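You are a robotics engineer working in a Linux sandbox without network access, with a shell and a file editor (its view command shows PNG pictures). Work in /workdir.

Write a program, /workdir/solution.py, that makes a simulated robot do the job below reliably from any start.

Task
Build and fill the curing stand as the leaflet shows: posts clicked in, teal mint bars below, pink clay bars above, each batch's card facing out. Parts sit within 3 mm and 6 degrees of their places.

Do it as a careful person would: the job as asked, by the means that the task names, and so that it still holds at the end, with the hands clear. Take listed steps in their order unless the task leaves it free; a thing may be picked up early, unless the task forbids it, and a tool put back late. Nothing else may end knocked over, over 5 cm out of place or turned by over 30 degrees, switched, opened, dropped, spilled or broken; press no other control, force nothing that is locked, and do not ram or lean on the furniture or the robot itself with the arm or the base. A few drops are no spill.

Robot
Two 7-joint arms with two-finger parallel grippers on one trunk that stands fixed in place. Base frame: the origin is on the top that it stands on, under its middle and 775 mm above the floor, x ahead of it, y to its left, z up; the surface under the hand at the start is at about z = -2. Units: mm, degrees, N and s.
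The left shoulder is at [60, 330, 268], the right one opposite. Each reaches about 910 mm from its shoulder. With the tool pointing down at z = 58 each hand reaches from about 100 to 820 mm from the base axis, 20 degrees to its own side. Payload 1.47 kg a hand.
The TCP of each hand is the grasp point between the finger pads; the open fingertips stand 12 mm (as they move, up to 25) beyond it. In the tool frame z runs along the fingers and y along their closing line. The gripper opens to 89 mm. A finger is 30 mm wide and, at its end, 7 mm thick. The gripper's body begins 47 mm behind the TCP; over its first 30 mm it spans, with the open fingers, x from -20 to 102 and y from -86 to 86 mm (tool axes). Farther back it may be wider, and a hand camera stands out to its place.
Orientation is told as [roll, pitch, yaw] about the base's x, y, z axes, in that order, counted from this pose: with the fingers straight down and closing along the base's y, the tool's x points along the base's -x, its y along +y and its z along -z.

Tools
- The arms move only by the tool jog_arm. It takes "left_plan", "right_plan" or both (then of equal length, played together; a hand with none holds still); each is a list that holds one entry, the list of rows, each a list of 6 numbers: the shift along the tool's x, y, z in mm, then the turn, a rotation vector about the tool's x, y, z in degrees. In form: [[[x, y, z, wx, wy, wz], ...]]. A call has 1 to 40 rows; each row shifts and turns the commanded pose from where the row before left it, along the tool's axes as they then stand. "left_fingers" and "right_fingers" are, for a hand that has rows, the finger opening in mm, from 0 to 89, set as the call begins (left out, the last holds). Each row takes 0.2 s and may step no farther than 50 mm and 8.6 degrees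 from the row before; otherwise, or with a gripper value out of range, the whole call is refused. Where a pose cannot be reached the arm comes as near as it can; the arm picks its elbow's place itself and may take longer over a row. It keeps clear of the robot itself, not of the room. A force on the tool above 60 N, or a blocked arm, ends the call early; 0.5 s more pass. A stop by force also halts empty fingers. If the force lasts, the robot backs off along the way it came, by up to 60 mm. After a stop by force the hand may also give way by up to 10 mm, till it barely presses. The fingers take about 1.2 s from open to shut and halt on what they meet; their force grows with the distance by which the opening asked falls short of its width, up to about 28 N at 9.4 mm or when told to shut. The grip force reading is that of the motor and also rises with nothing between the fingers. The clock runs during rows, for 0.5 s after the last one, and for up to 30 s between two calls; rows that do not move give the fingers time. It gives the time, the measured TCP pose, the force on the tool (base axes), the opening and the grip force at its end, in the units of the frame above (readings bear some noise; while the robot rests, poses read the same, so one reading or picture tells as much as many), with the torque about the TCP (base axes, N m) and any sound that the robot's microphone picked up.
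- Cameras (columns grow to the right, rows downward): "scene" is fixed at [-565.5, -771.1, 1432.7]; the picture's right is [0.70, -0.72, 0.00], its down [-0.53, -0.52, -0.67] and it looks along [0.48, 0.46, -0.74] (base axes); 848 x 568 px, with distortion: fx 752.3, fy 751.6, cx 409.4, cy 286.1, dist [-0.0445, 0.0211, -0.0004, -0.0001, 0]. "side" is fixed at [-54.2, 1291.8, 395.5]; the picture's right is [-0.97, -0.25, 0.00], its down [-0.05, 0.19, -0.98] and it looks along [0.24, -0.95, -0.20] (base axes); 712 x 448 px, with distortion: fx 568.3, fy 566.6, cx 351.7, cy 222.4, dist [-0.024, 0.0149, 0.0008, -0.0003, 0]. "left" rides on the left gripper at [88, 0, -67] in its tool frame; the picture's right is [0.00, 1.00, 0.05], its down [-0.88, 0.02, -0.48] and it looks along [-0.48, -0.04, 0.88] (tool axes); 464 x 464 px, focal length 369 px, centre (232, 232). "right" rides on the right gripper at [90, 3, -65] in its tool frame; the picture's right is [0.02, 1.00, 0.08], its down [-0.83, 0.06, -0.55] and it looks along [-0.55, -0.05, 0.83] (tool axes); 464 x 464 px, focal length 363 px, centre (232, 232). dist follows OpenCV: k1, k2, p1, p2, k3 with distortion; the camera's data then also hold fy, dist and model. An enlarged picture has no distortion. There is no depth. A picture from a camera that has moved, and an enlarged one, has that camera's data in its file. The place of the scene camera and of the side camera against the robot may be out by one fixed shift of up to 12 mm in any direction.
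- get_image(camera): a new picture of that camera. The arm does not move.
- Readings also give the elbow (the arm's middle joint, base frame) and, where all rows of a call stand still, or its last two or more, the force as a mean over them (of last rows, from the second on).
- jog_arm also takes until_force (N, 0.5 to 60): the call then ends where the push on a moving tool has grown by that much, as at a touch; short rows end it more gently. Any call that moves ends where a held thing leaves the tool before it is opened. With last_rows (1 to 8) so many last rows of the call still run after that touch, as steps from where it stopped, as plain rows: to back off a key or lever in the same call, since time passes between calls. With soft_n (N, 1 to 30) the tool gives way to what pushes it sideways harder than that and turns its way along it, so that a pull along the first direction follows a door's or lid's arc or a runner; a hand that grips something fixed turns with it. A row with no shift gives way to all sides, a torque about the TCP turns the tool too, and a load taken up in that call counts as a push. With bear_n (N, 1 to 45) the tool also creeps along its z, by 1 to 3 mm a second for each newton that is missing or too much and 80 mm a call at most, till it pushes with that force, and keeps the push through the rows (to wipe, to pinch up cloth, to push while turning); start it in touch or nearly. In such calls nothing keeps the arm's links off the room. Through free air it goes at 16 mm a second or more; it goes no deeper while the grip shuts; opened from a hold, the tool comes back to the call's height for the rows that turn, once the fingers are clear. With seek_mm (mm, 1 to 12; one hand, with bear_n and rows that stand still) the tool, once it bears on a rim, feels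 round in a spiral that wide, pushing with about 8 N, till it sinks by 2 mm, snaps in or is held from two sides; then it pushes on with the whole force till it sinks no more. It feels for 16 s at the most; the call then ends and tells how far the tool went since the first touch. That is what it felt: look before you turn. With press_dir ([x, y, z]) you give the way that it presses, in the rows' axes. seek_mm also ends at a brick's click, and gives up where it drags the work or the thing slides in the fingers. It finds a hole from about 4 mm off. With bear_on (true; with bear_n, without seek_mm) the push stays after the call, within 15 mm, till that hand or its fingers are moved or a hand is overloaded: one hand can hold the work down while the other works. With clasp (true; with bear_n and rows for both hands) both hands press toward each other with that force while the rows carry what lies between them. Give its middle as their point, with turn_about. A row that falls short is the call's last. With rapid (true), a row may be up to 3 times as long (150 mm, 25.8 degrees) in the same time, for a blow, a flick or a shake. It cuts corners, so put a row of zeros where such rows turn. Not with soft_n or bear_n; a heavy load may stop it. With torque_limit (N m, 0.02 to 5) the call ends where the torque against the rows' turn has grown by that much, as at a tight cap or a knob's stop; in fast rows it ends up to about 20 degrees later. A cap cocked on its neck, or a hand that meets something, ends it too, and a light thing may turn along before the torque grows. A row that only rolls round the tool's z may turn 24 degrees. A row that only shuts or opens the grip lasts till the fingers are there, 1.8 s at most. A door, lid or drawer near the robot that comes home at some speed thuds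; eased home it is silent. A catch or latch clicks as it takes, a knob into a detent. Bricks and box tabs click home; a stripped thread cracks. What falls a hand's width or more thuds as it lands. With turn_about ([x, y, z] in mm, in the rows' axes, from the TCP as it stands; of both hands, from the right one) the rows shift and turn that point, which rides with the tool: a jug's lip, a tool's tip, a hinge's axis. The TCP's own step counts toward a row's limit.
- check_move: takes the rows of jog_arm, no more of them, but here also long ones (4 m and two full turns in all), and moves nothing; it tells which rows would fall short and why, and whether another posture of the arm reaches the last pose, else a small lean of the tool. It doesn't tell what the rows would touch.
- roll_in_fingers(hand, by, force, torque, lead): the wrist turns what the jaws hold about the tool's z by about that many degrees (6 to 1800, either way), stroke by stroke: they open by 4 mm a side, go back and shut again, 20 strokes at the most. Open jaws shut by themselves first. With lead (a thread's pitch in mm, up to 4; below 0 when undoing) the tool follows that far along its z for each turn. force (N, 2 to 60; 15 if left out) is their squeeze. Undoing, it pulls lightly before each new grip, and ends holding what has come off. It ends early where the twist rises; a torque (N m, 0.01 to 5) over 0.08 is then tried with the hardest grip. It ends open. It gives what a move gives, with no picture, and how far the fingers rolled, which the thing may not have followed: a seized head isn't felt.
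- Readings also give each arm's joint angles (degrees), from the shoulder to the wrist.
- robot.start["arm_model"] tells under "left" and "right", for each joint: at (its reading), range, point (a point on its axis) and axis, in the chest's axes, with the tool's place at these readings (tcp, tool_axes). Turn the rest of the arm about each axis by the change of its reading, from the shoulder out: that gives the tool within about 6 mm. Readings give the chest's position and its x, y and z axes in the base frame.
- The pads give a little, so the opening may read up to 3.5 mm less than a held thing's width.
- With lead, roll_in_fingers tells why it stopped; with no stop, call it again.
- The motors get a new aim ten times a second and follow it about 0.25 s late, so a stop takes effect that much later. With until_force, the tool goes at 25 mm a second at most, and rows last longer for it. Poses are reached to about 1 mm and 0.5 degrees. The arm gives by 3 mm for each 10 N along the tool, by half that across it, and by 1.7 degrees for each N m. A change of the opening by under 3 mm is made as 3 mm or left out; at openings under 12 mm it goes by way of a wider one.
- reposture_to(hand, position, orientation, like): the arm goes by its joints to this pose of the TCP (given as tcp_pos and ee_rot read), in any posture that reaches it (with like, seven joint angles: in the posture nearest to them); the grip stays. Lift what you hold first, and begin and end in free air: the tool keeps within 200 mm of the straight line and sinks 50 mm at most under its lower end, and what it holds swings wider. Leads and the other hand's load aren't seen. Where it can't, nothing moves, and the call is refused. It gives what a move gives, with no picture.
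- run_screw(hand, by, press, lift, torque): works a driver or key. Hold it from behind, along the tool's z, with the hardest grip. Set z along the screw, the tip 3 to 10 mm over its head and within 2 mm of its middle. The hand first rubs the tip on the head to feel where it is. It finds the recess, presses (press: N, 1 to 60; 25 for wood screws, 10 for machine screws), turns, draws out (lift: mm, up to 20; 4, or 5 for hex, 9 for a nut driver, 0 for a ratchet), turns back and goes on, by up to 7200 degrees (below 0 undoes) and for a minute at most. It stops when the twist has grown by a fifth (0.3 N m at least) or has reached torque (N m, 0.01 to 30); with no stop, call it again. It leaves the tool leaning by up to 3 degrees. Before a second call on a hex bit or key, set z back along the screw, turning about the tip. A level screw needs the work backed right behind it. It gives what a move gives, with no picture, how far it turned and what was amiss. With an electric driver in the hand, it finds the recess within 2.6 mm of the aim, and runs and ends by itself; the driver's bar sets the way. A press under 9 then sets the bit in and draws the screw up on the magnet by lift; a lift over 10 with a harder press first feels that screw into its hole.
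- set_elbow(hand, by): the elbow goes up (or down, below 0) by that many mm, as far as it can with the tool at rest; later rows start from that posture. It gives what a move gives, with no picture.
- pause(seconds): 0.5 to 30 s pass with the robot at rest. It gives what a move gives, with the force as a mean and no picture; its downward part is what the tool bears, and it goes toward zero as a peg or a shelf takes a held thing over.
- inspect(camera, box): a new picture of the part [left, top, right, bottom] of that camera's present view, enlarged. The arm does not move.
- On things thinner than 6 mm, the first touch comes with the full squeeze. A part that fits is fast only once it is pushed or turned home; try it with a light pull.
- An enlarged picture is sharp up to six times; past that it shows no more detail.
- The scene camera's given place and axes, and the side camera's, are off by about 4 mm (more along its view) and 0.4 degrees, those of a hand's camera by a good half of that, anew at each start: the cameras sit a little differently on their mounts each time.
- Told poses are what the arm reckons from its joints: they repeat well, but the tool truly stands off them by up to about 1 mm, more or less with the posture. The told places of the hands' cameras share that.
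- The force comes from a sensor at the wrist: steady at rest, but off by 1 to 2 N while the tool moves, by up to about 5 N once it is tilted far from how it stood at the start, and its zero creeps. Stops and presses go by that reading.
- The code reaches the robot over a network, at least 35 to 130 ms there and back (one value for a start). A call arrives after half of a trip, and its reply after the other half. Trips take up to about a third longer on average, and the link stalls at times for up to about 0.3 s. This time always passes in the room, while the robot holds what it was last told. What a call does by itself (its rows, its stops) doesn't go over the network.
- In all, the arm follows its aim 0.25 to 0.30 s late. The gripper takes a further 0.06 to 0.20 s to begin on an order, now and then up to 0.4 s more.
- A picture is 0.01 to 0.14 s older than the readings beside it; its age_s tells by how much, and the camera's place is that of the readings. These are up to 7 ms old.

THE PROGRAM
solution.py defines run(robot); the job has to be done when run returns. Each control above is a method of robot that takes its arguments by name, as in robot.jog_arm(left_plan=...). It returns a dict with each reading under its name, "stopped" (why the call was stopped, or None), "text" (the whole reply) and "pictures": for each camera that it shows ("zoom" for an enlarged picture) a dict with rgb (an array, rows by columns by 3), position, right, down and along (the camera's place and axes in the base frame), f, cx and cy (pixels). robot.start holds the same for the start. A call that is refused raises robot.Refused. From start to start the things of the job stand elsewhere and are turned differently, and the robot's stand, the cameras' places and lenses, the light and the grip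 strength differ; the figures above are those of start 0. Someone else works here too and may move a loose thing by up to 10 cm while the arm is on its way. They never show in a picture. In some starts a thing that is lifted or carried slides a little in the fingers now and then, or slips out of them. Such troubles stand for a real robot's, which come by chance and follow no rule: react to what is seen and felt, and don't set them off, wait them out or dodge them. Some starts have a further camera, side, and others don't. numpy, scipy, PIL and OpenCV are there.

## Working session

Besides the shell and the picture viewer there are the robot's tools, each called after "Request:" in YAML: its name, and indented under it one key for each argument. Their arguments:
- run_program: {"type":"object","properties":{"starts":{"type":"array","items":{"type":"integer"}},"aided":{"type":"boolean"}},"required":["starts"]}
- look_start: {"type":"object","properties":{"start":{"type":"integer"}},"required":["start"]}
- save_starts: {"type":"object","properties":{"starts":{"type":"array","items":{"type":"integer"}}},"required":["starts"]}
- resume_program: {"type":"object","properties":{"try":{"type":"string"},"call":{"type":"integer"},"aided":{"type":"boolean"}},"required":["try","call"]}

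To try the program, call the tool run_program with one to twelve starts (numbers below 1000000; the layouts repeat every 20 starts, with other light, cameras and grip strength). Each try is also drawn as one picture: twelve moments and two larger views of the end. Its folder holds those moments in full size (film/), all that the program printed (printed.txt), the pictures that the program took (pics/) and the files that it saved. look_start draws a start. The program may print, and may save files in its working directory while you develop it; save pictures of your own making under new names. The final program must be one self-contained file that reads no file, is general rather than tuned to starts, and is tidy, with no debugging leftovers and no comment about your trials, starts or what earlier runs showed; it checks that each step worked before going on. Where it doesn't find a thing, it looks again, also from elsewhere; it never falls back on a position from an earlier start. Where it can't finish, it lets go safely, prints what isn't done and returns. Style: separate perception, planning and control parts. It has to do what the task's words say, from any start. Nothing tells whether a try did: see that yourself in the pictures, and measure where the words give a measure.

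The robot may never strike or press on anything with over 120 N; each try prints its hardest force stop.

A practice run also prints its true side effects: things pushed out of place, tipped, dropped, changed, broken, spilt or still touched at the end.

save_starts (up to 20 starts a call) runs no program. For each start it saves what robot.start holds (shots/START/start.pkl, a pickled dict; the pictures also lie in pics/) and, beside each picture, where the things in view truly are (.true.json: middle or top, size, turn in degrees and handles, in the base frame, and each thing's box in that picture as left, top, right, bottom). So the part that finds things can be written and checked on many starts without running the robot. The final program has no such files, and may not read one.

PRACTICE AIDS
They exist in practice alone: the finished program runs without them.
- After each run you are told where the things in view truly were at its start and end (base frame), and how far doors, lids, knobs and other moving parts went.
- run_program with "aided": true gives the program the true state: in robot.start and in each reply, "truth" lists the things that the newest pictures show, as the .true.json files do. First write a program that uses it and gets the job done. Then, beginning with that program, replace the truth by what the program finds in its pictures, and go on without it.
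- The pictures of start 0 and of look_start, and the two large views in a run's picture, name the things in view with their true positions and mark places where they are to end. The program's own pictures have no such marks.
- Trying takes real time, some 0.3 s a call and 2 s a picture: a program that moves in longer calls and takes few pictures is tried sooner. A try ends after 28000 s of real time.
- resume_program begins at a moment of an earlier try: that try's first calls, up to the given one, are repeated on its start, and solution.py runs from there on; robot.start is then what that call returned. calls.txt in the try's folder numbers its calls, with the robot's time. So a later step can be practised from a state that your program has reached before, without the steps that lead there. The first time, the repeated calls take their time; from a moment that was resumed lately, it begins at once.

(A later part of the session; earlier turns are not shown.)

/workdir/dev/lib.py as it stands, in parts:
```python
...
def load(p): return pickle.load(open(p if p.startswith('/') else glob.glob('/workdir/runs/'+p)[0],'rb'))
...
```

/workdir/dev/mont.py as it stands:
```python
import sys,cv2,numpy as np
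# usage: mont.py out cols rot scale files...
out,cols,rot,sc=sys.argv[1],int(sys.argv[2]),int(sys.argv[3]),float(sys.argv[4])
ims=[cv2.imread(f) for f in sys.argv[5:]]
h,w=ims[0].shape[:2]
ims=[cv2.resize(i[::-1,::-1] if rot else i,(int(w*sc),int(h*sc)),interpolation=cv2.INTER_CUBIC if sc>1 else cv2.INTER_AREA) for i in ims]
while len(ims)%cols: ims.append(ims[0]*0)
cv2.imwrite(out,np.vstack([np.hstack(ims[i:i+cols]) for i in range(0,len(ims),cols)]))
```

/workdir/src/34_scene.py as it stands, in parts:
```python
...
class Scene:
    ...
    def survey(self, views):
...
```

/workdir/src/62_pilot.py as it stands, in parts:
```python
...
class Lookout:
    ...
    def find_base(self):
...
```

```bash
cd /workdir && dmesg 2>/dev/null | tail -5; cat > dev/t_mem.py <<'EOF'
exec(open('/workdir/dev/lib.py').read())
import resource,tracemalloc
S,views,_=load('016_start2/survey.pkl')
rss=lambda: resource.getrusage(resource.RUSAGE_SELF).ru_maxrss//1024
print('start',rss(),len(views),views[0].rgb.shape)
tracemalloc.start()
for n in ('find_table','find_leaflet','search','find_clutter','find_base'):
    def w(f,n=n):
        def h(*a,**k):
            tracemalloc.reset_peak(); t=time.time(); r=f(*a,**k); c,p=tracemalloc.get_traced_memory(); print(n,c>>20,p>>20,rss(),'%.1fs'%(time.time()-t)); return r
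        return h
    globals()[n]=w(globals()[n])
S.survey(views); find_base(views[:2])
EOF
python3 dev/t_mem.py;  python3 dev/sum.py 016_start5 016_start14 | cut -c1-170 | awk '{k=$1$3$4; c[k]++; if ($1=="==") delete c; if (c[k]<=7) print}'
```

```text
start 110 18 (464, 464, 3)
find_table 88 99 231 0.5s
find_leaflet 103 135 271 2.0s
search 146 167 303 19.1s
search 173 220 366 5.3s
search 192 252 398 5.0s
search 207 289 447 2.8s
search 222 261 447 2.7s
find_clutter 222 316 471 0.9s
find_base 222 231 471 1.7s
== 016_start5
TAKE post left [468. 473. 96.] w15 slant 0 cost 0.0 call 209
 !! jog_arm 223 stopped in row 3 (left hand): it sank and bears again, or is held from two sides; the commanded pose is now the measured one []
 seek ['the left tool went since the first touch: [-2.0, -0.8, -9.6]', 'stopped in row 3 (left hand): it sank and bears again, or is held from two sides; the commanded po
TAKE post left [477. 426. 96.] w15 slant 0 cost 0.1 call 231
 !! jog_arm 245 stopped in row 3 (left hand): it sank and bears again, or is held from two sides; the commanded pose is now the measured one []
 seek ['the left tool went since the first touch: [0.3, 0.5, -9.3]', 'stopped in row 3 (left hand): it sank and bears again, or is held from two sides; the commanded pose
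TAKE post left [457. -46. 95.] w15 slant 0 cost 0.9 call 253
 seek ['the left tool went since the first touch: [-2.1, -0.7, -0.3]']
TAKE post right [ 454. -110. 95.] w15 slant 0 cost 1.5 call 274
 !! jog_arm 288 stopped in row 3 (right hand): it sank and bears again, or is held from two sides; the commanded pose is now the measured one []
 seek ['the right tool went since the first touch: [0.5, 0.6, -9.2]', 'stopped in row 3 (right hand): it sank and bears again, or is held from two sides; the commanded po
 OFF press_home 297 [ -1.8 1.5 -20.9 -0.3 -0.5 -0. ] [ 41.7 17.7 4.1 108.4 -1.7 53.3 -137.5] [-9.9 -9.5 33.8]
 OFF press_home 298 [ 1.7 -1.6 21. 0.2 0.6 0.1] [ 40.9 15.4 4.8 105.6 -1.2 59.7 -137.9] [ 0.4 -0.4 -0.1]
TAKE clay card left [ 406. -192. 4.] w2 slant 1 cost 4.0 call 428
 fit78 update mint bar 1 0.39 [-1.1 3.1 0. 0. 0. -2.1] err [2.4 2.1 0.2] tilt 0
 fit82 update mint bar 1 0.68 [ 0.6 -1.6 8. 2.2 0.9 -1.4] err [0.4 0.7 7.1] tilt 0
 fit86 update post 1 0.64 [ 1.1 -1.6 6.4 2.2 0.4 -7.8]
 searched 4 [414.4 192.1 39.4] False missing {'mint bar': 1}
 searched 4 [414.4 192.1 39.4] True missing {'mint bar': 1}
 fit101 update mint bar 1 0.71 [ 0.3 -0.7 6. -2.8 -1.4 0.5] err [-0.5 0.4 5.1] tilt 0
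 searched 4 [413.3 172. 39.4] False missing {'mint bar': 1}
 searched 4 [413.3 172. 39.4] True missing {'mint bar': 1}
 fit116 update mint bar 1 0.86 [ 3.3 -0.5 0.1 0. -0.1 5.9] err [-0.2 3.4 -0.1] tilt 0
 fit120 update mint bar 1 0.67 [ 2. 3.8 0.1 -0. -0. -3.1] err [-4.9 2.2 -0.8] tilt 0
 fit122 update post 1 0.45 [-1.3 -3.1 0. -0. -0. -0. ]
 fit125 update post 1 0.36 [ 0.1 4. -0.3 -0.1 -0.1 -0.4]
 searched 10 None False missing {'mint bar': 1}
 searched 10 None True missing {'mint bar': 1}
 TROUBLE 511 a mint bar is nowhere to be seen
 fit139 update mint bar 1 0.85 [ 2.1 0.4 -0. 0. 0. -3.2] err [-1.5 2.3 -0.9] tilt 0
 searched 4 [413.3 172. 39.4] False missing {'mint bar': 1}
 searched 4 [413.3 172. 39.4] True missing {'mint bar': 1}
 fit160 update post 2 0.54 [ 1.7 1.1 -0.3 -0.1 -0.3 1.6]
 fit161 update post 2 0.49 [-1. 2.8 -1.1 0.2 0.1 1.2]
 fit163 update post 2 0.44 [ 1.3 -0.3 1. -0. 0.1 0. ]
 searched 10 None False missing {'mint bar': 1}
 searched 10 None True missing {'mint bar': 1}
 TROUBLE 561 a mint bar is nowhere to be seen
 fit180 update post 1 0.73 [ 3. 0.4 10.7 0.7 0.8 16.4]
 searched 4 [413.3 172. 39.4] False missing {'mint bar': 1}
 searched 4 [413.3 172. 39.4] True missing {'mint bar': 1}
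 REFUSED reposture_to 608 it found no way there; nothing moved
 fit193 update mint bar 1 0.85 [ 4.9 0.6 0. 0. -0. 9. ] err [-0.5 5.8 -0.6] tilt 0
 fit198 update post 1 0.38 [ 0.4 2.3 -0.3 0.1 -0. -0.3]
 fit201 update upper shelf 2 0.49 [ 0.2 1.1 0. 0. -0. 0. ]
 searched 10 None False missing {'mint bar': 1}
 searched 10 None True missing {'mint bar': 1}
 TROUBLE 612 a mint bar is nowhere to be seen
 fit210 update mint bar 2 0.64 [-0.1 -0.1 -6.6 0.4 -2.7 -0.7]
 searched 4 [413.3 172. 39.4] False missing {'mint bar': 1}
 fit231 update mint bar 1 0.52 [ 0.1 7.2 2.4 -5.8 -0.3 1. ] err [7. 0. 2.] tilt 0
 fit232 update mint bar 1 0.87 [ -6.9 -2.3 3.6 -22.9 1.3 -15. ] err [ 0.9 -6.8 2.7] tilt 0
 fit234 update post 2 0.33 [ 0.1 1.6 -0.2 0.1 0. -0.7]
 fit237 update post 1 0.30 [ 4.1 -3.5 0. -0. 0. 0.7]
 fit238 update upper shelf 1 0.46 [-0.1 1.6 -0.6 -0. -0. 0.3] err [ 0. 0.9 -0.5] tilt 0
 fit243 update clay bar 1 0.74 [-2.6 -0.7 5.5 -3.5 1.3 -1. ] err [-1.4 3.8 5.2] tilt 0
 searched 10 None False missing {'mint bar': 1}
 searched 10 None True missing {'mint bar': 1}
 TROUBLE 663 there is no way to take the mint bar
 fit247 update mint bar 1 0.71 [ 1.7 0.6 0.1 0. -0. -6.6] err [-0.6 2.6 -0.6] tilt 0
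 searched 4 [425. 293. 39.4] False missing {'mint bar': 2}
 searched 4 [425. 293. 39.4] True missing {'mint bar': 2}
 fit261 update mint bar 1 0.62 [-2.7 -0.1 0. 0. -0. -4.6] err [-0.9 -2.6 -0.2] tilt 0
 fit266 update post 3 0.38 [-1. 1.2 -0.5 -0.2 0.3 -7.1]
 fit269 update post 3 0.51 [ 2.4 -0.3 7.9 0.3 1. -4.6]
 fit270 update upper shelf 1 0.49 [ 0.1 1.5 -0.3 -0. -0. 0.1] err [-0. 0.8 -0.2] tilt 0
 searched 10 None False missing {'mint bar': 2}
 searched 10 None True missing {'mint bar': 2}
 TROUBLE 714 a mint bar is nowhere to be seen
 searched 4 [425. 293. 39.4] False missing {'mint bar': 2}
 searched 4 [425. 293. 39.4] True missing {'mint bar': 2}
 fit293 update mint bar 1 0.78 [-2.5 -0.6 -0.1 0. -0. -4.5] err [-0.4 -2.5 -0.3] tilt 0
 fit298 update post 2 0.38 [-1. -3.7 0.5 -0. 0. 0.6]
 fit299 update post 2 0.51 [ 3.9 3.5 11.2 -1.3 1.9 1.4]
 searched 10 None False missing {'mint bar': 2}
 searched 10 None True missing {'mint bar': 2}
 TROUBLE 764 a mint bar is nowhere to be seen
 searched 4 [425. 293. 39.4] False missing {'mint bar': 2}
 searched 4 [425. 293. 39.4] True missing {'mint bar': 2}
 fit330 update post 2 0.45 [-0.4 1.5 0.3 0. 0. -0.7]
 fit331 update post 2 0.53 [ 2.3 -0.4 -1.5 2.9 0.9 -1.2]
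 fit333 update post 1 0.54 [ 4.8 2.1 0. 0. 0. -0.7]
 searched 10 None False missing {'mint bar': 2}
 searched 10 None True missing {'mint bar': 2}
 TROUBLE 815 a mint bar is nowhere to be seen
 fit355 update clay card 4 0.84 [-0. 3.8 -0.3 5.1 -0.1 0.6]
 searched 4 [425. 293. 39.4] False missing {'mint bar': 2}
 fit357 update mint bar 1 0.62 [-0.9 2.6 0.1 -0. -0. 0.6] err [-3.5 -0.7 -0.1] tilt 0
 fit362 update post 3 0.46 [-0.6 1.7 0.6 0.1 0.1 2.8]
 fit365 update post 2 0.33 [ 1.8 1.3 -2.2 0.1 -0.1 -4.2]
 fit366 update upper shelf 3 0.54 [ 0. 1.4 0. -0. -0.1 -0.1]
 TROUBLE 866 a mint bar is nowhere to be seen
 fit392 update mint bar 1 0.78 [ -6.5 -2.3 3.2 -23.7 3.7 -12.8] err [ 0.9 -6.4 2.3] tilt 0
 fit394 update post 3 0.42 [ 0.9 -1.6 -2.4 0.1 0. -2.5]
 fit407 update mint bar 1 0.70 [ 2.8 -0.9 6.2 1.8 1.3 -5.2] err [0.9 3.7 5.6] tilt 0
 fit426 update post 2 0.40 [-2.4 -3.2 0.3 -0. -0.1 -0.9]
 fit429 update post 1 0.26 [ 2.5 3.6 0.1 0. -0. 0.5]
 fit430 update upper shelf 3 0.54 [ 0.4 1.2 -0.2 0. -0. -0.1]
 fit455 update mint bar 1 0.67 [ 1.3 -3.7 0.1 -0. -0. 0.5] err [ 2.5 1.4 -0.8] tilt 0
 fit457 update post 2 0.41 [ 0.4 3.2 1.9 0. -0.1 0.3]
 fit458 update post 4 0.68 [-0.9 0.7 8. 1.2 -0.8 9.6]
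 fit460 update post 1 0.31 [ 1. 3.9 -0.2 -0.1 0. -0.8]
TAKE mint bar left [277. 757. 227.] w23 slant 23 cost 3.5 call 1014
 fit470 take mint bar 1 0.23 [ 3.8 1. -1.2 -1.1 0.7 -2.7] err [-141.4 467.8 178.2] tilt 0
 TROUBLE 1019 the mint bar is not where it was
Not done: 2 x mint bar.
END t 1864.8 real 1698 cpu 287
== 016_start14
TAKE post left [465. 359. 101.] w16 slant 0 cost 0.0 call 270
 fit38 take post 1 0.82 [-1.3 6. -1.2 0.1 -0.1 -1.4]
TAKE post right [ 452. -153. 101.] w16 slant 0 cost 0.6 call 290
 fit41 take post 1 0.72 [ 1.8 4.4 25.7 0.9 -5.2 -22.7]
 TROUBLE 296 there is no room for that grip on the post
TAKE post right [ 452. -154. 100.] w16 slant 0 cost 0.1 call 296
 fit43 take post 1 0.52 [ -0.4 -7.6 1.1 -6.6 -2.5 -74.2]
 seek ['the right tool went since the first touch: [0.5, 2.0, -11.2]', 'heard: snap', 'stopped in row 3 (right hand): it sank and bears again, or is held from two sides; 
TAKE post right [451. -86. 127.] w16 slant 1 cost 0.6 call 314
 fit47 take post 1 0.77 [ 4.5 3.5 -11.4 -4.3 8.4 -12.3]
 seat False [ 1.5 -0.5 -19.2 -0.1 0.1 0.1] F [-0.3 0.1 -1. ]
 seat False [ 1.1 -0.2 -20.6 -0.1 0.1 0.2] F [-0.6 0.1 -0.7]
 seat False [ 1. -0.8 -22.9 -0. 0.4 0.2] F [-0.6 0.1 -0.4]
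 seat False [ -2.6 -0.7 -21. -0.2 -0. 0. ] F [-5.6 -1.8 2.1]
 !! jog_arm 345 None ['heard: pop']
 seek ['the right tool went since the first touch: [1.2, 0.0, -1.4]']
 seat False [ -1.2 2.5 -15.3 0. 0.2 0.7] F [-1.9 0.2 5.7]
 OFF carry 374 [ 0.1 -2. 4.6 -0.1 -0.3 -0.9] [ 29.5 2. 0.6 126.7 1.8 50.4 -103.6] [-0.6 0. -1.2]
 seek ['the right tool went since the first touch: [-0.2, -0.7, -1.2]']
 seat False [ -1.3 0.6 -15.5 -0.9 0. 0.2] F [0.4 1. 6.9]
 seek ['the right tool went since the first touch: [0.3, -0.1, -1.3]']
 seat False [ 0.5 1.5 -12.8 -0.2 0.2 -0.5] F [-0.5 -0.2 6.4]
 fit59 leave post 1 0.25 [-6.9 -7.6 -0.8 -2.2 -0.3 29.6]
 searched 4 [452. -92.9 37.2] False missing {'post': 1}
 searched 4 [452. -92.9 37.2] True missing {'post': 1}
 searched 10 None False missing {'post': 1}
TAKE post left [-51. 280. 53.] w16 slant 59 cost 12.4 call 444
 fit86 take post 1 0.08 [ 8. 7.2 -10.6 -0.5 2.5 1.3]
 TROUBLE 448 the post is not where it was
 ROUTE r087 None [-106.3 -14.3 1.2 106.9 0.3 87.5 -0.2] [ 85.7 27.6 30. 60.1 -10.3 95.5 -91.4]
 ROUTE r088 None [ 85.1 28. 31.2 59.7 -11.2 95.8 -91.2] [-105. -14.3 0. 106.9 0. 87.4 0. ]
 ROUTE r089 None [ 85.1 28. 31.2 59.7 -11.2 95.8 -91.2] [-105. -14.3 0. 106.9 0. 87.4 0. ]
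 TROUBLE 459 the right arm found no free way
 ROUTE r090 None [ 76. 32.8 49.5 58.4 -21.3 97.7 -83.4] [-105. -14.3 0. 106.9 0. 87.4 0. ]
 ROUTE r091 None [ 76. 32.8 49.5 58.4 -21.3 97.7 -83.4] [-105. -14.3 0. 106.9 0. 87.4 0. ]
 TROUBLE 466 the right arm found no free way
 ROUTE r092 None [ 88.6 32.8 30.7 52.5 -13.3 97.2 -72.3] [-105. -14.3 0. 106.9 0. 87.4 0. ]
 REFUSED reposture_to 474 it found no way there; nothing moved
 searched 5 [-51. 280.5 37.2] False missing {'post': 1}
 searched 5 [-51. 280.5 37.2] True missing {'post': 1}
 fit111 update post 2 0.75 [-1.2 0.8 8.5 -0.3 -1.9 -5.4]
 searched 10 None False missing {'post': 1}
 searched 10 None True missing {'post': 1}
 TROUBLE 529 a post is nowhere to be seen
 searched 4 [-51. 280.5 37.2] False missing {'post': 1}
 searched 4 [-51. 280.5 37.2] True missing {'post': 1}
 searched 10 None False missing {'post': 1}
 searched 10 None True missing {'post': 1}
 TROUBLE 580 a post is nowhere to be seen
 ROUTE r133 None [ 89.6 34. 30.1 50.5 -13.5 97.6 -68. ] [-105. -14.3 0. 106.9 0. 87.4 0. ]
 ROUTE r134 None [ 89.6 34. 30.1 50.5 -13.5 97.6 -68. ] [-105. -14.3 0. 106.9 0. 87.4 0. ]
 TROUBLE 589 the right arm found no free way
 searched 6 [-51. 280.5 37.2] False missing {'post': 1}
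 searched 6 [-51. 280.5 37.2] True missing {'post': 1}
 searched 10 None False missing {'post': 1}
 searched 10 None True missing {'post': 1}
 TROUBLE 653 a post is nowhere to be seen
 searched 5 [-51. 280.5 37.2] False missing {'post': 1}
 searched 10 None False missing {'post': 1}
TAKE post left [350. 693. 218.] w16 slant 12 cost 2.4 call 709
 fit175 take post 1 0.64 [ -3.7 -10.6 -4.4 -0. 0. 0. ]
 TROUBLE 717 the fingers did not get hold of the post
 searched 4 [338. 691.5 37.2] False missing {'post': 1}
 searched 4 [338. 691.5 37.2] True missing {'post': 1}
 REFUSED reposture_to 735 it found no way there; nothing moved
 searched 10 None False missing {'post': 1}
TAKE post left [342. 703. 198.] w16 slant 18 cost 2.1 call 768
 fit196 take post 1 0.14 [ -7. -4.4 0.8 1.3 -3.9 -10. ]
 TROUBLE 772 the post is not where it was
 searched 4 [342. 703. 37.2] False missing {'post': 1}
 searched 4 [342. 703. 37.2] True missing {'post': 1}
 searched 10 None False missing {'post': 1}
 TROUBLE 817 there is no way to take the post
 searched 4 [169.5 688.4 37.2] False missing {'post': 1}
 searched 4 [169.5 688.4 37.2] True missing {'post': 1}
TAKE post right [ 251. -378. 222.] w16 slant 42 cost 8.0 call 867
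 TROUBLE 875 the fingers did not get hold of the post
Not done: 1 x post, 1 x upper shelf, 6 x clay bar, 1 x clay card.
END t 1622.0 real 1557 cpu 289
```

```bash
cd /workdir && grep -n -E "fit(3[7-9]|4[0-9]|5[0-9]) |TAKE post|touch|seat|rack" runs/016_start14/printed.txt | sed -n '/TAKE post/,$p' | sed 's/  */ /g' | head -50 | cut -c1-140; cd runs/016_start14; python3 ../../dev/mont.py /workdir/v/a.png 4 0 0.8 f038.jpg f041.jpg f042.jpg f043.jpg f044.jpg f046.jpg f047.jpg f048.jpg
```

```text
69:TAKE post left [466. 433. 100.] w16 slant 0 cost 0.0 call 249 t 445.7 real 543
73: rack [-0.5 -0.5 -0.1 0. 0. -0. ] 0.95
74: touch touch_down rest [0.8 0.3 6.4] F [-0.3 0.1 0.9] w 15.6
75: seat True [-0.5 -0.7 -1.4 -0.1 -0.1 0. ] F [-0.3 0.1 0.9]
76: fit37 leave post 1 0.65 [ 1.9 -1.1 -0.4 -0.1 -0.1 -7.2] 
78: touch press_home rest [ 0.9 -0.5 21.3] F [-0.1 0.2 1.4] w 0.0
79:TAKE post left [465. 359. 101.] w16 slant 0 cost 0.0 call 270 t 483.6 real 574
80: fit38 take post 1 0.82 [-1.3 6. -1.2 0.1 -0.1 -1.4] 
81: fit39 put post 1 0.89 [-0.2 -0.3 0.6 -0.6 0.2 0. ] 
82: rack [ 0. -0.6 -0. -0. 0. -0.1] 0.94
83: touch touch_down rest [ 0.1 -0.2 6.5] F [-0.4 0.2 0.8] w 15.6
84: seat True [ 0.1 0.2 -1.5 0.2 0. -0.1] F [-0.4 0.2 0.8]
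85: fit40 leave post 1 0.80 [ 0.4 1. 0. 0. 0. -4.8] 
87: touch press_home rest [ 0.4 -0.4 21.1] F [ 0.1 -0.1 0.4] w 0.0
88:TAKE post right [ 452. -153. 101.] w16 slant 0 cost 0.6 call 290 t 518.9 real 605
89: fit41 take post 1 0.72 [ 1.8 4.4 25.7 0.9 -5.2 -22.7] 
90: fit42 take post 1 0.73 [ 0.4 -0.6 -1.4 -0.2 -0.1 -5.8] 
93:TAKE post right [ 452. -154. 100.] w16 slant 0 cost 0.1 call 296 t 532.2 real 615
94: fit43 take post 1 0.52 [ -0.4 -7.6 1.1 -6.6 -2.5 -74.2] 
95: fit44 take post 1 0.81 [-1.2 1.9 -1.4 0.2 0. 1.1] 
96: fit45 put post 1 0.76 [-0.4 0.9 2.8 -2.1 -0.3 -0. ] 
97: rack [-0. -0.4 -0. -0. -0. 0. ] 0.85
98: touch touch_down rest [ 0.2 -0.1 17.7] F [-0.5 -0.1 -1. ] w 15.6
100: seek ['the right tool went since the first touch: [0.5, 2.0, -11.2]', 'heard: snap', 'stopped in row 3 (right hand): it sank and bears 
101: seat True [-1.9 -0.1 -1.2 -0.4 0.2 -0.1] F [-0.5 0.6 -0.4]
102: fit46 leave post 1 0.65 [-0.5 -0.6 0.8 -0.1 0.1 18. ] 
103:TAKE post right [451. -86. 127.] w16 slant 1 cost 0.6 call 314 t 565.3 real 645
104: fit47 take post 1 0.77 [ 4.5 3.5 -11.4 -4.3 8.4 -12.3] 
105: fit48 put post 1 0.67 [ 0.1 -0.4 0.5 0.5 1. -0. ] 
106: rack [ 0. -0.3 0. -0. -0. -0. ] 0.73
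107: touch touch_down rest [-0. 0.3 24.2] F [-0.3 0.1 -1. ] w 15.6
108: seat False [ 1.5 -0.5 -19.2 -0.1 0.1 0.1] F [-0.3 0.1 -1. ]
109: fit49 put post 1 0.66 [ 0.8 0.2 0.9 -0.3 1.5 -0. ] 
110: rack [ 0.1 -0.6 -0. -0. -0. 0. ] 0.77
111: touch touch_down rest [ 0.1 0. 25.6] F [-0.6 0.1 -0.7] w 15.6
112: seat False [ 1.1 -0.2 -20.6 -0.1 0.1 0.2] F [-0.6 0.1 -0.7]
113: fit50 put post 1 0.68 [ 0.5 -0.1 1.8 -0. 1.6 -0. ] 
114: rack [ 0.3 -0.2 -0. -0. -0. 0. ] 0.85
115: touch touch_down rest [0.4 0.5 3.2] F [-0.6 0.1 -0.4] w 15.6
116: seat False [ 1. -0.8 -22.9 -0. 0.4 0.2] F [-0.6 0.1 -0.4]
117: fit51 put post 1 0.68 [-0.8 0.2 0.3 -0.2 0.8 -0. ] 
118: rack [ 0.1 -0.5 -0. -0. -0. 0. ] 0.88
120: touch touch_down rest [-2.4 0.4 26. ] F [-5.6 -1.8 2.1] w 15.6
121: seat False [ -2.6 -0.7 -21. -0.2 -0. 0. ] F [-5.6 -1.8 2.1]
123: fit52 put post 1 0.79 [ 0.9 0. 1.6 -0.3 1. -0. ] 
124: touch touch_down rest [-0.1 0.5 16.6] F [-0.7 0.1 0.2] w 15.6
125: fit53 put post 1 0.85 [-2.1 -0.1 -1.6 0.3 -0.1 -0. ] 
126: touch touch_down rest [ 0.4 0.1 15.1] F [-0.5 -0.2 -0.5] w 15.6
127: fit54 put post 1 0.85 [-0.3 -0.2 0.2 0.2 0.3 0. ] 
128: touch touch_down rest [-0.5 0.2 15.1] F [-0.5 -0.1 -0.8] w 15.6
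```

View /workdir/v/a.png

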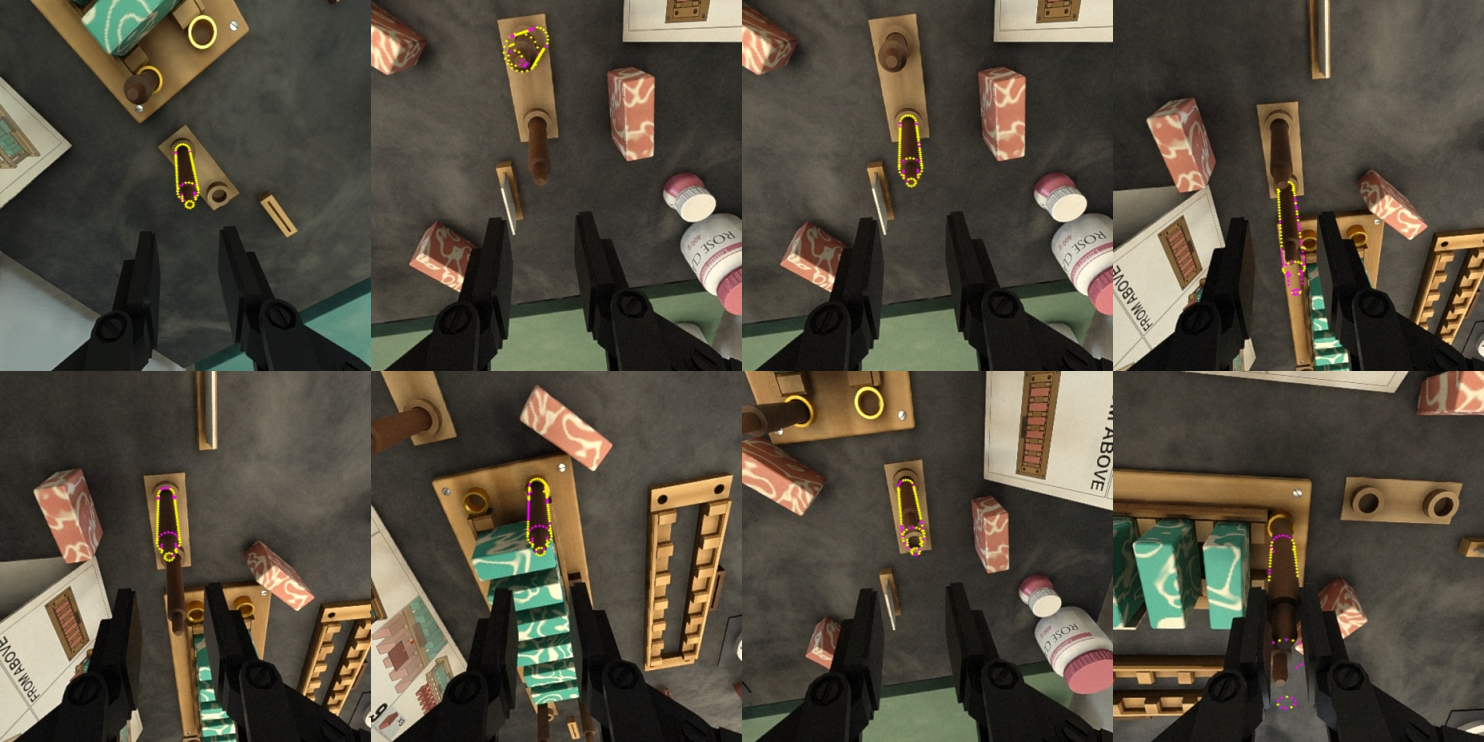

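```bash
cd /workdir && sed -n '/TAKE post/,/TAKE upper/p' runs/016_start5/printed.txt | sed 's/  */ /g' | grep -v -E "update|take post|!! jog.*sank" | cut -c1-130; for s in 7 13; do sed -n '/TAKE mint card/,/TAKE post/p' runs/016_start$s/printed.txt | sed 's/  */ /g' | cut -c1-130; done
```

```text
TAKE post left [468. 473. 96.] w15 slant 0 cost 0.0 call 209 t 365.6 real 477
 fit27 put post 1 0.74 [-0. -0.4 0.4 0.2 -0.1 0. ] 
 rack [ 0.3 -0.1 -0. 0. 0. 0. ] 0.92
 touch touch_down rest [ 0.3 -0.2 16.2] F [-0.1 -0.1 0.6] w 14.9
 seek ['the left tool went since the first touch: [-2.0, -0.8, -9.6]', 'stopped in row 3 (left hand): it sank and bears again, or 
 seat True [ 1.2 1.2 -2. 0.6 -0.4 -0.3] F [-0.1 0.1 1.4]
 fit28 leave post 1 0.77 [-0.2 -0.9 -0.1 -0. -0. 4.3] 
 !! jog_arm 230 ['heard: snap']
 touch press_home rest [ 1.4 -0.1 21.4] F [0.5 0.6 1.8] w 0.0
TAKE post left [477. 426. 96.] w15 slant 0 cost 0.1 call 231 t 407.9 real 509
 fit30 put post 1 0.77 [-0.2 -0.3 0.6 -0.1 -0.4 0. ] 
 rack [ 0.2 -0. -0. 0. -0. 0. ] 0.85
 touch touch_down rest [-0.3 -0.2 16.1] F [-0.2 0.4 0.7] w 14.9
 seek ['the left tool went since the first touch: [0.3, 0.5, -9.3]', 'stopped in row 3 (left hand): it sank and bears again, or is
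 seat True [ 0.2 -0.4 -1.9 -0.5 -0. -0.1] F [0.3 0.5 1. ]
 fit31 leave post 1 0.57 [-0.1 -1. -0.3 -0.1 0.2 -2.7] 
 !! jog_arm 252 ['heard: snap']
 touch press_home rest [ 4. -3. 21.7] F [0.6 0.4 0.4] w 0.0
TAKE post left [457. -46. 95.] w15 slant 0 cost 0.9 call 253 t 450.1 real 541
 fit34 put post 1 0.86 [-0.4 0. 1. -0.3 -0.5 -0. ] 
 rack [ 0.1 -0.1 -0. -0. 0. 0.1] 0.93
 touch touch_down rest [ 0.1 -0.4 15.7] F [0.3 0.2 0.3] w 14.3
 seek ['the left tool went since the first touch: [-2.1, -0.7, -0.3]']
 seat True [-1.6 1.1 -1.2 0.1 1.4 -1.3] F [ 5.4 -0.2 6.1]
 fit35 leave post 1 0.77 [-1.4 -0.9 -0. -0. 0. -4.9] 
 !! jog_arm 273 ['heard: snap']
 touch press_home rest [ 4.5 -0.3 21.1] F [-0.3 0.3 1.9] w 0.0
TAKE post right [ 454. -110. 95.] w15 slant 0 cost 1.5 call 274 t 505.8 real 590
 fit37 put post 1 0.69 [ 0.1 0.2 0.6 -0.4 -0.6 -0. ] 
 rack [ 0.5 0.3 -0. 0. -0. -0.1] 0.91
 touch touch_down rest [ 0.4 0.2 15.3] F [ 0.1 -0.3 0.6] w 14.9
 seek ['the right tool went since the first touch: [0.5, 0.6, -9.2]', 'stopped in row 3 (right hand): it sank and bears again, or 
 seat True [-1.3 0.8 -1. 0.3 0.7 0. ] F [-0.1 -0.2 0.8]
 fit38 leave post 1 0.69 [-1.3 0.3 -0.1 -0.1 0. 4.4] 
 touch press_home rest [ 3.9 3.2 22.3] F [-0.1 0.1 2.1] w 0.0
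 !! jog_arm 297 None ['heard: snap']
 OFF press_home 297 [ -1.8 1.5 -20.9 -0.3 -0.5 -0. ] [ 41.7 17.7 4.1 108.4 -1.7 53.3 -137.5] [-9.9 -9.5 33.8]
 OFF press_home 298 [ 1.7 -1.6 21. 0.2 0.6 0.1] [ 40.9 15.4 4.8 105.6 -1.2 59.7 -137.9] [ 0.4 -0.4 -0.1]
 saved s051
 searched 4 [414.4 192.1 39.4] False missing {}
 searched 4 [414.4 192.1 39.4] True missing {}
TAKE upper shelf right [280. 179. -0.] w37 slant 0 cost 3.7 call 316 t 587.2 real 660
TAKE mint card left [507. 472. 1.] w2 slant 1 cost 3.5 call 209 t 343.5 real 445
 fit27 take mint card 1 0.90 [ 0.1 1.3 0.7 0.9 0. -0.3] err [-0.3 -0.7 1.4] tilt 0
 fit28 put mint card 1 0.79 [-0.9 0.1 0.1 0.3 -0. 0.1] err [-0.4 1. 0.6] tilt 0
 rack [-0.5 -0.3 -0.1 -0. -0. 0. ] 0.88
 touch seat_card rest [ 0.4 -0.4 6.1] F [ 0.6 -0.2 -0.3] w 2.2
 touch seat_card rest [-0.2 -0.4 9.2] F [0.3 0.2 0.5] w 2.2
 seat False [ -0.5 -0.6 -11.2 0. -0.7 -0.1] F [0.3 0.2 0.5]
 fit29 put mint card 1 0.79 [-0.2 0. 0.5 0.1 -0.1 -0. ] err [-0.8 1. 1.7] tilt 0
 rack [-0.5 -0.1 -0.1 -0. -0. 0. ] 0.87
 touch seat_card rest [0.5 0.8 6.2] F [ 0.4 1.9 -1.1] w 2.2
 seat True [ 0.6 0.4 -2.2 -0. 0.2 -0.1] F [ 0.4 1.9 -1.1]
 fit30 leave mint card 1 0.78 [-0.1 0. 0.3 -3.7 -0. 0.1] err [-0.5 -0.2 0.7] tilt 4
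TAKE post left [547. 358. 100.] w16 slant 0 cost 0.3 call 240 t 389.3 real 506
TAKE mint card left [200. 271. -0.] w2 slant 20 cost 16.6 call 190 t 309.0 real 416
 fit22 take mint card 1 0.90 [ 0.1 0.7 -0. 2.1 0. -0.1] err [-0.2 -0.4 0.3] tilt 0
 REFUSED reposture_to 197 it found no way there; nothing moved
 fit23 put mint card 1 0.80 [0.2 0.1 0.2 0. 0.1 0.1] err [-0.6 -0. 0.7] tilt 0
 rack [ 0. -0.7 -0. -0. -0. -0.1] 0.88
 touch seat_card rest [ 0.3 -0.2 9.2] F [-0.8 -0.4 0.1] w 1.9
 touch seat_card rest [-0.1 -0.1 7.5] F [-0.5 0. 0. ] w 1.9
 touch seat_card rest [-0.9 -0.1 8.6] F [-0.3 0. -0.3] w 1.9
 touch seat_card rest [ 0. -0.1 8.7] F [-0.7 0. 0.2] w 1.9
 touch seat_card rest [1.1 1.8 9. ] F [-0.4 0. 0. ] w 1.9
 touch seat_card rest [ 1.1 -1. 7.3] F [-0.6 0.1 0.7] w 1.9
 seat False [ 2.3 -0.7 -12.2 -0.1 1. -0. ] F [-0.6 0.1 0.7]
 fit24 put mint card 1 0.80 [ 0.2 -0. 0.1 -0.1 -0.1 0.1] err [-0.6 0.3 0.3] tilt 0
 rack [-0. -0.5 0. 0. -0. -0.1] 0.90
 touch seat_card rest [ 0.7 -0.6 5. ] F [-0.5 0. 0.4] w 1.9
 seat True [-0.6 0.1 -1.2 0.1 0.1 -0.1] F [-0.5 0. 0.4]
 fit25 leave mint card 1 0.81 [ 0.5 -0.5 0. 1.9 -0. 0.1] err [ 0.2 -0.2 -0.5] tilt 2
TAKE post left [340. 197. 112.] w16 slant 0 cost 0.4 call 233 t 372.2 real 503
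```

```bash
cd /workdir && wc -l src/*.py && cat mk.sh && ls dev runs | head -100
```

```text
    18 src/00_head.py
   124 src/10_geometry.py
    50 src/20_robot_model.py
    85 src/21_chain.py
   285 src/22_parts.py
   139 src/30_view.py
    58 src/31_colours.py
   164 src/32_fit.py
   204 src/33_search.py
   114 src/34_scene.py
    31 src/40_seats.py
   167 src/50_space.py
   212 src/52_transfer.py
   186 src/60_arm.py
   159 src/62_pilot.py
    59 src/64_fitting.py
   226 src/70_job.py
  2281 total
#!/bin/sh
# mk.sh [tail [state.pkl [experiment.py]]]
cd /workdir; cat src/*.py ${1:+dev/$1} > solution.py
[ -n "$2" ] && [ "$2" != "-" ] && python3 -c "
import zlib,base64
print('RESUME =',base64.b64encode(zlib.compress(open('$2','rb').read())))" >> solution.py
[ -n "$3" ] && cat dev/$3 >> solution.py
python3 -c "import solution"
dev:
armfit.py
ba0.py
base0.py
cal.pkl
dims.py
dims2.py
ed.py
kin0.py
lib.py
mini.py
mont.py
o1.py
ortho0.py
phys_head.py
prof.py
scene0.pkl
scene1.pkl
scene10.pkl
scene11.pkl
scene12.pkl
scene13.pkl
scene14.pkl
scene15.pkl
scene16.pkl
scene17.pkl
scene18.pkl
scene19.pkl
scene2.pkl
scene3.pkl
scene34.pkl
scene4.pkl
scene5.pkl
scene6.pkl
scene7.pkl
scene8.pkl
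scene9.pkl
sum.py
t_base.py
t_mem.py
t_miss.py
t_plan.py
t_ref.py
t_scene.py
t_search.py
t_why.py
tail_data.py
tail_log.py
tail_phys.py
tail_phys2.py
v_cards.py
v_jars.py
views0.pkl
x_refuse.py

runs:
002_start0
003_start0
005_start0
006_start0
007_start16
007_start9
008_start0
008_start1
008_start10
008_start2
008_start3
008_start4
008_start5
008_start6
008_start7
008_start8
009_start11
009_start12
009_start13
009_start14
009_start15
009_start16
009_start17
009_start18
009_start19
009_start34
010_start0
011_start0
012_start0
013_start1
014_start0
014_start13
014_start14
014_start16
014_start8
014_start9
015_start0
016_start10
016_start11
016_start13
016_start14
016_start16
016_start18
016_start2
```

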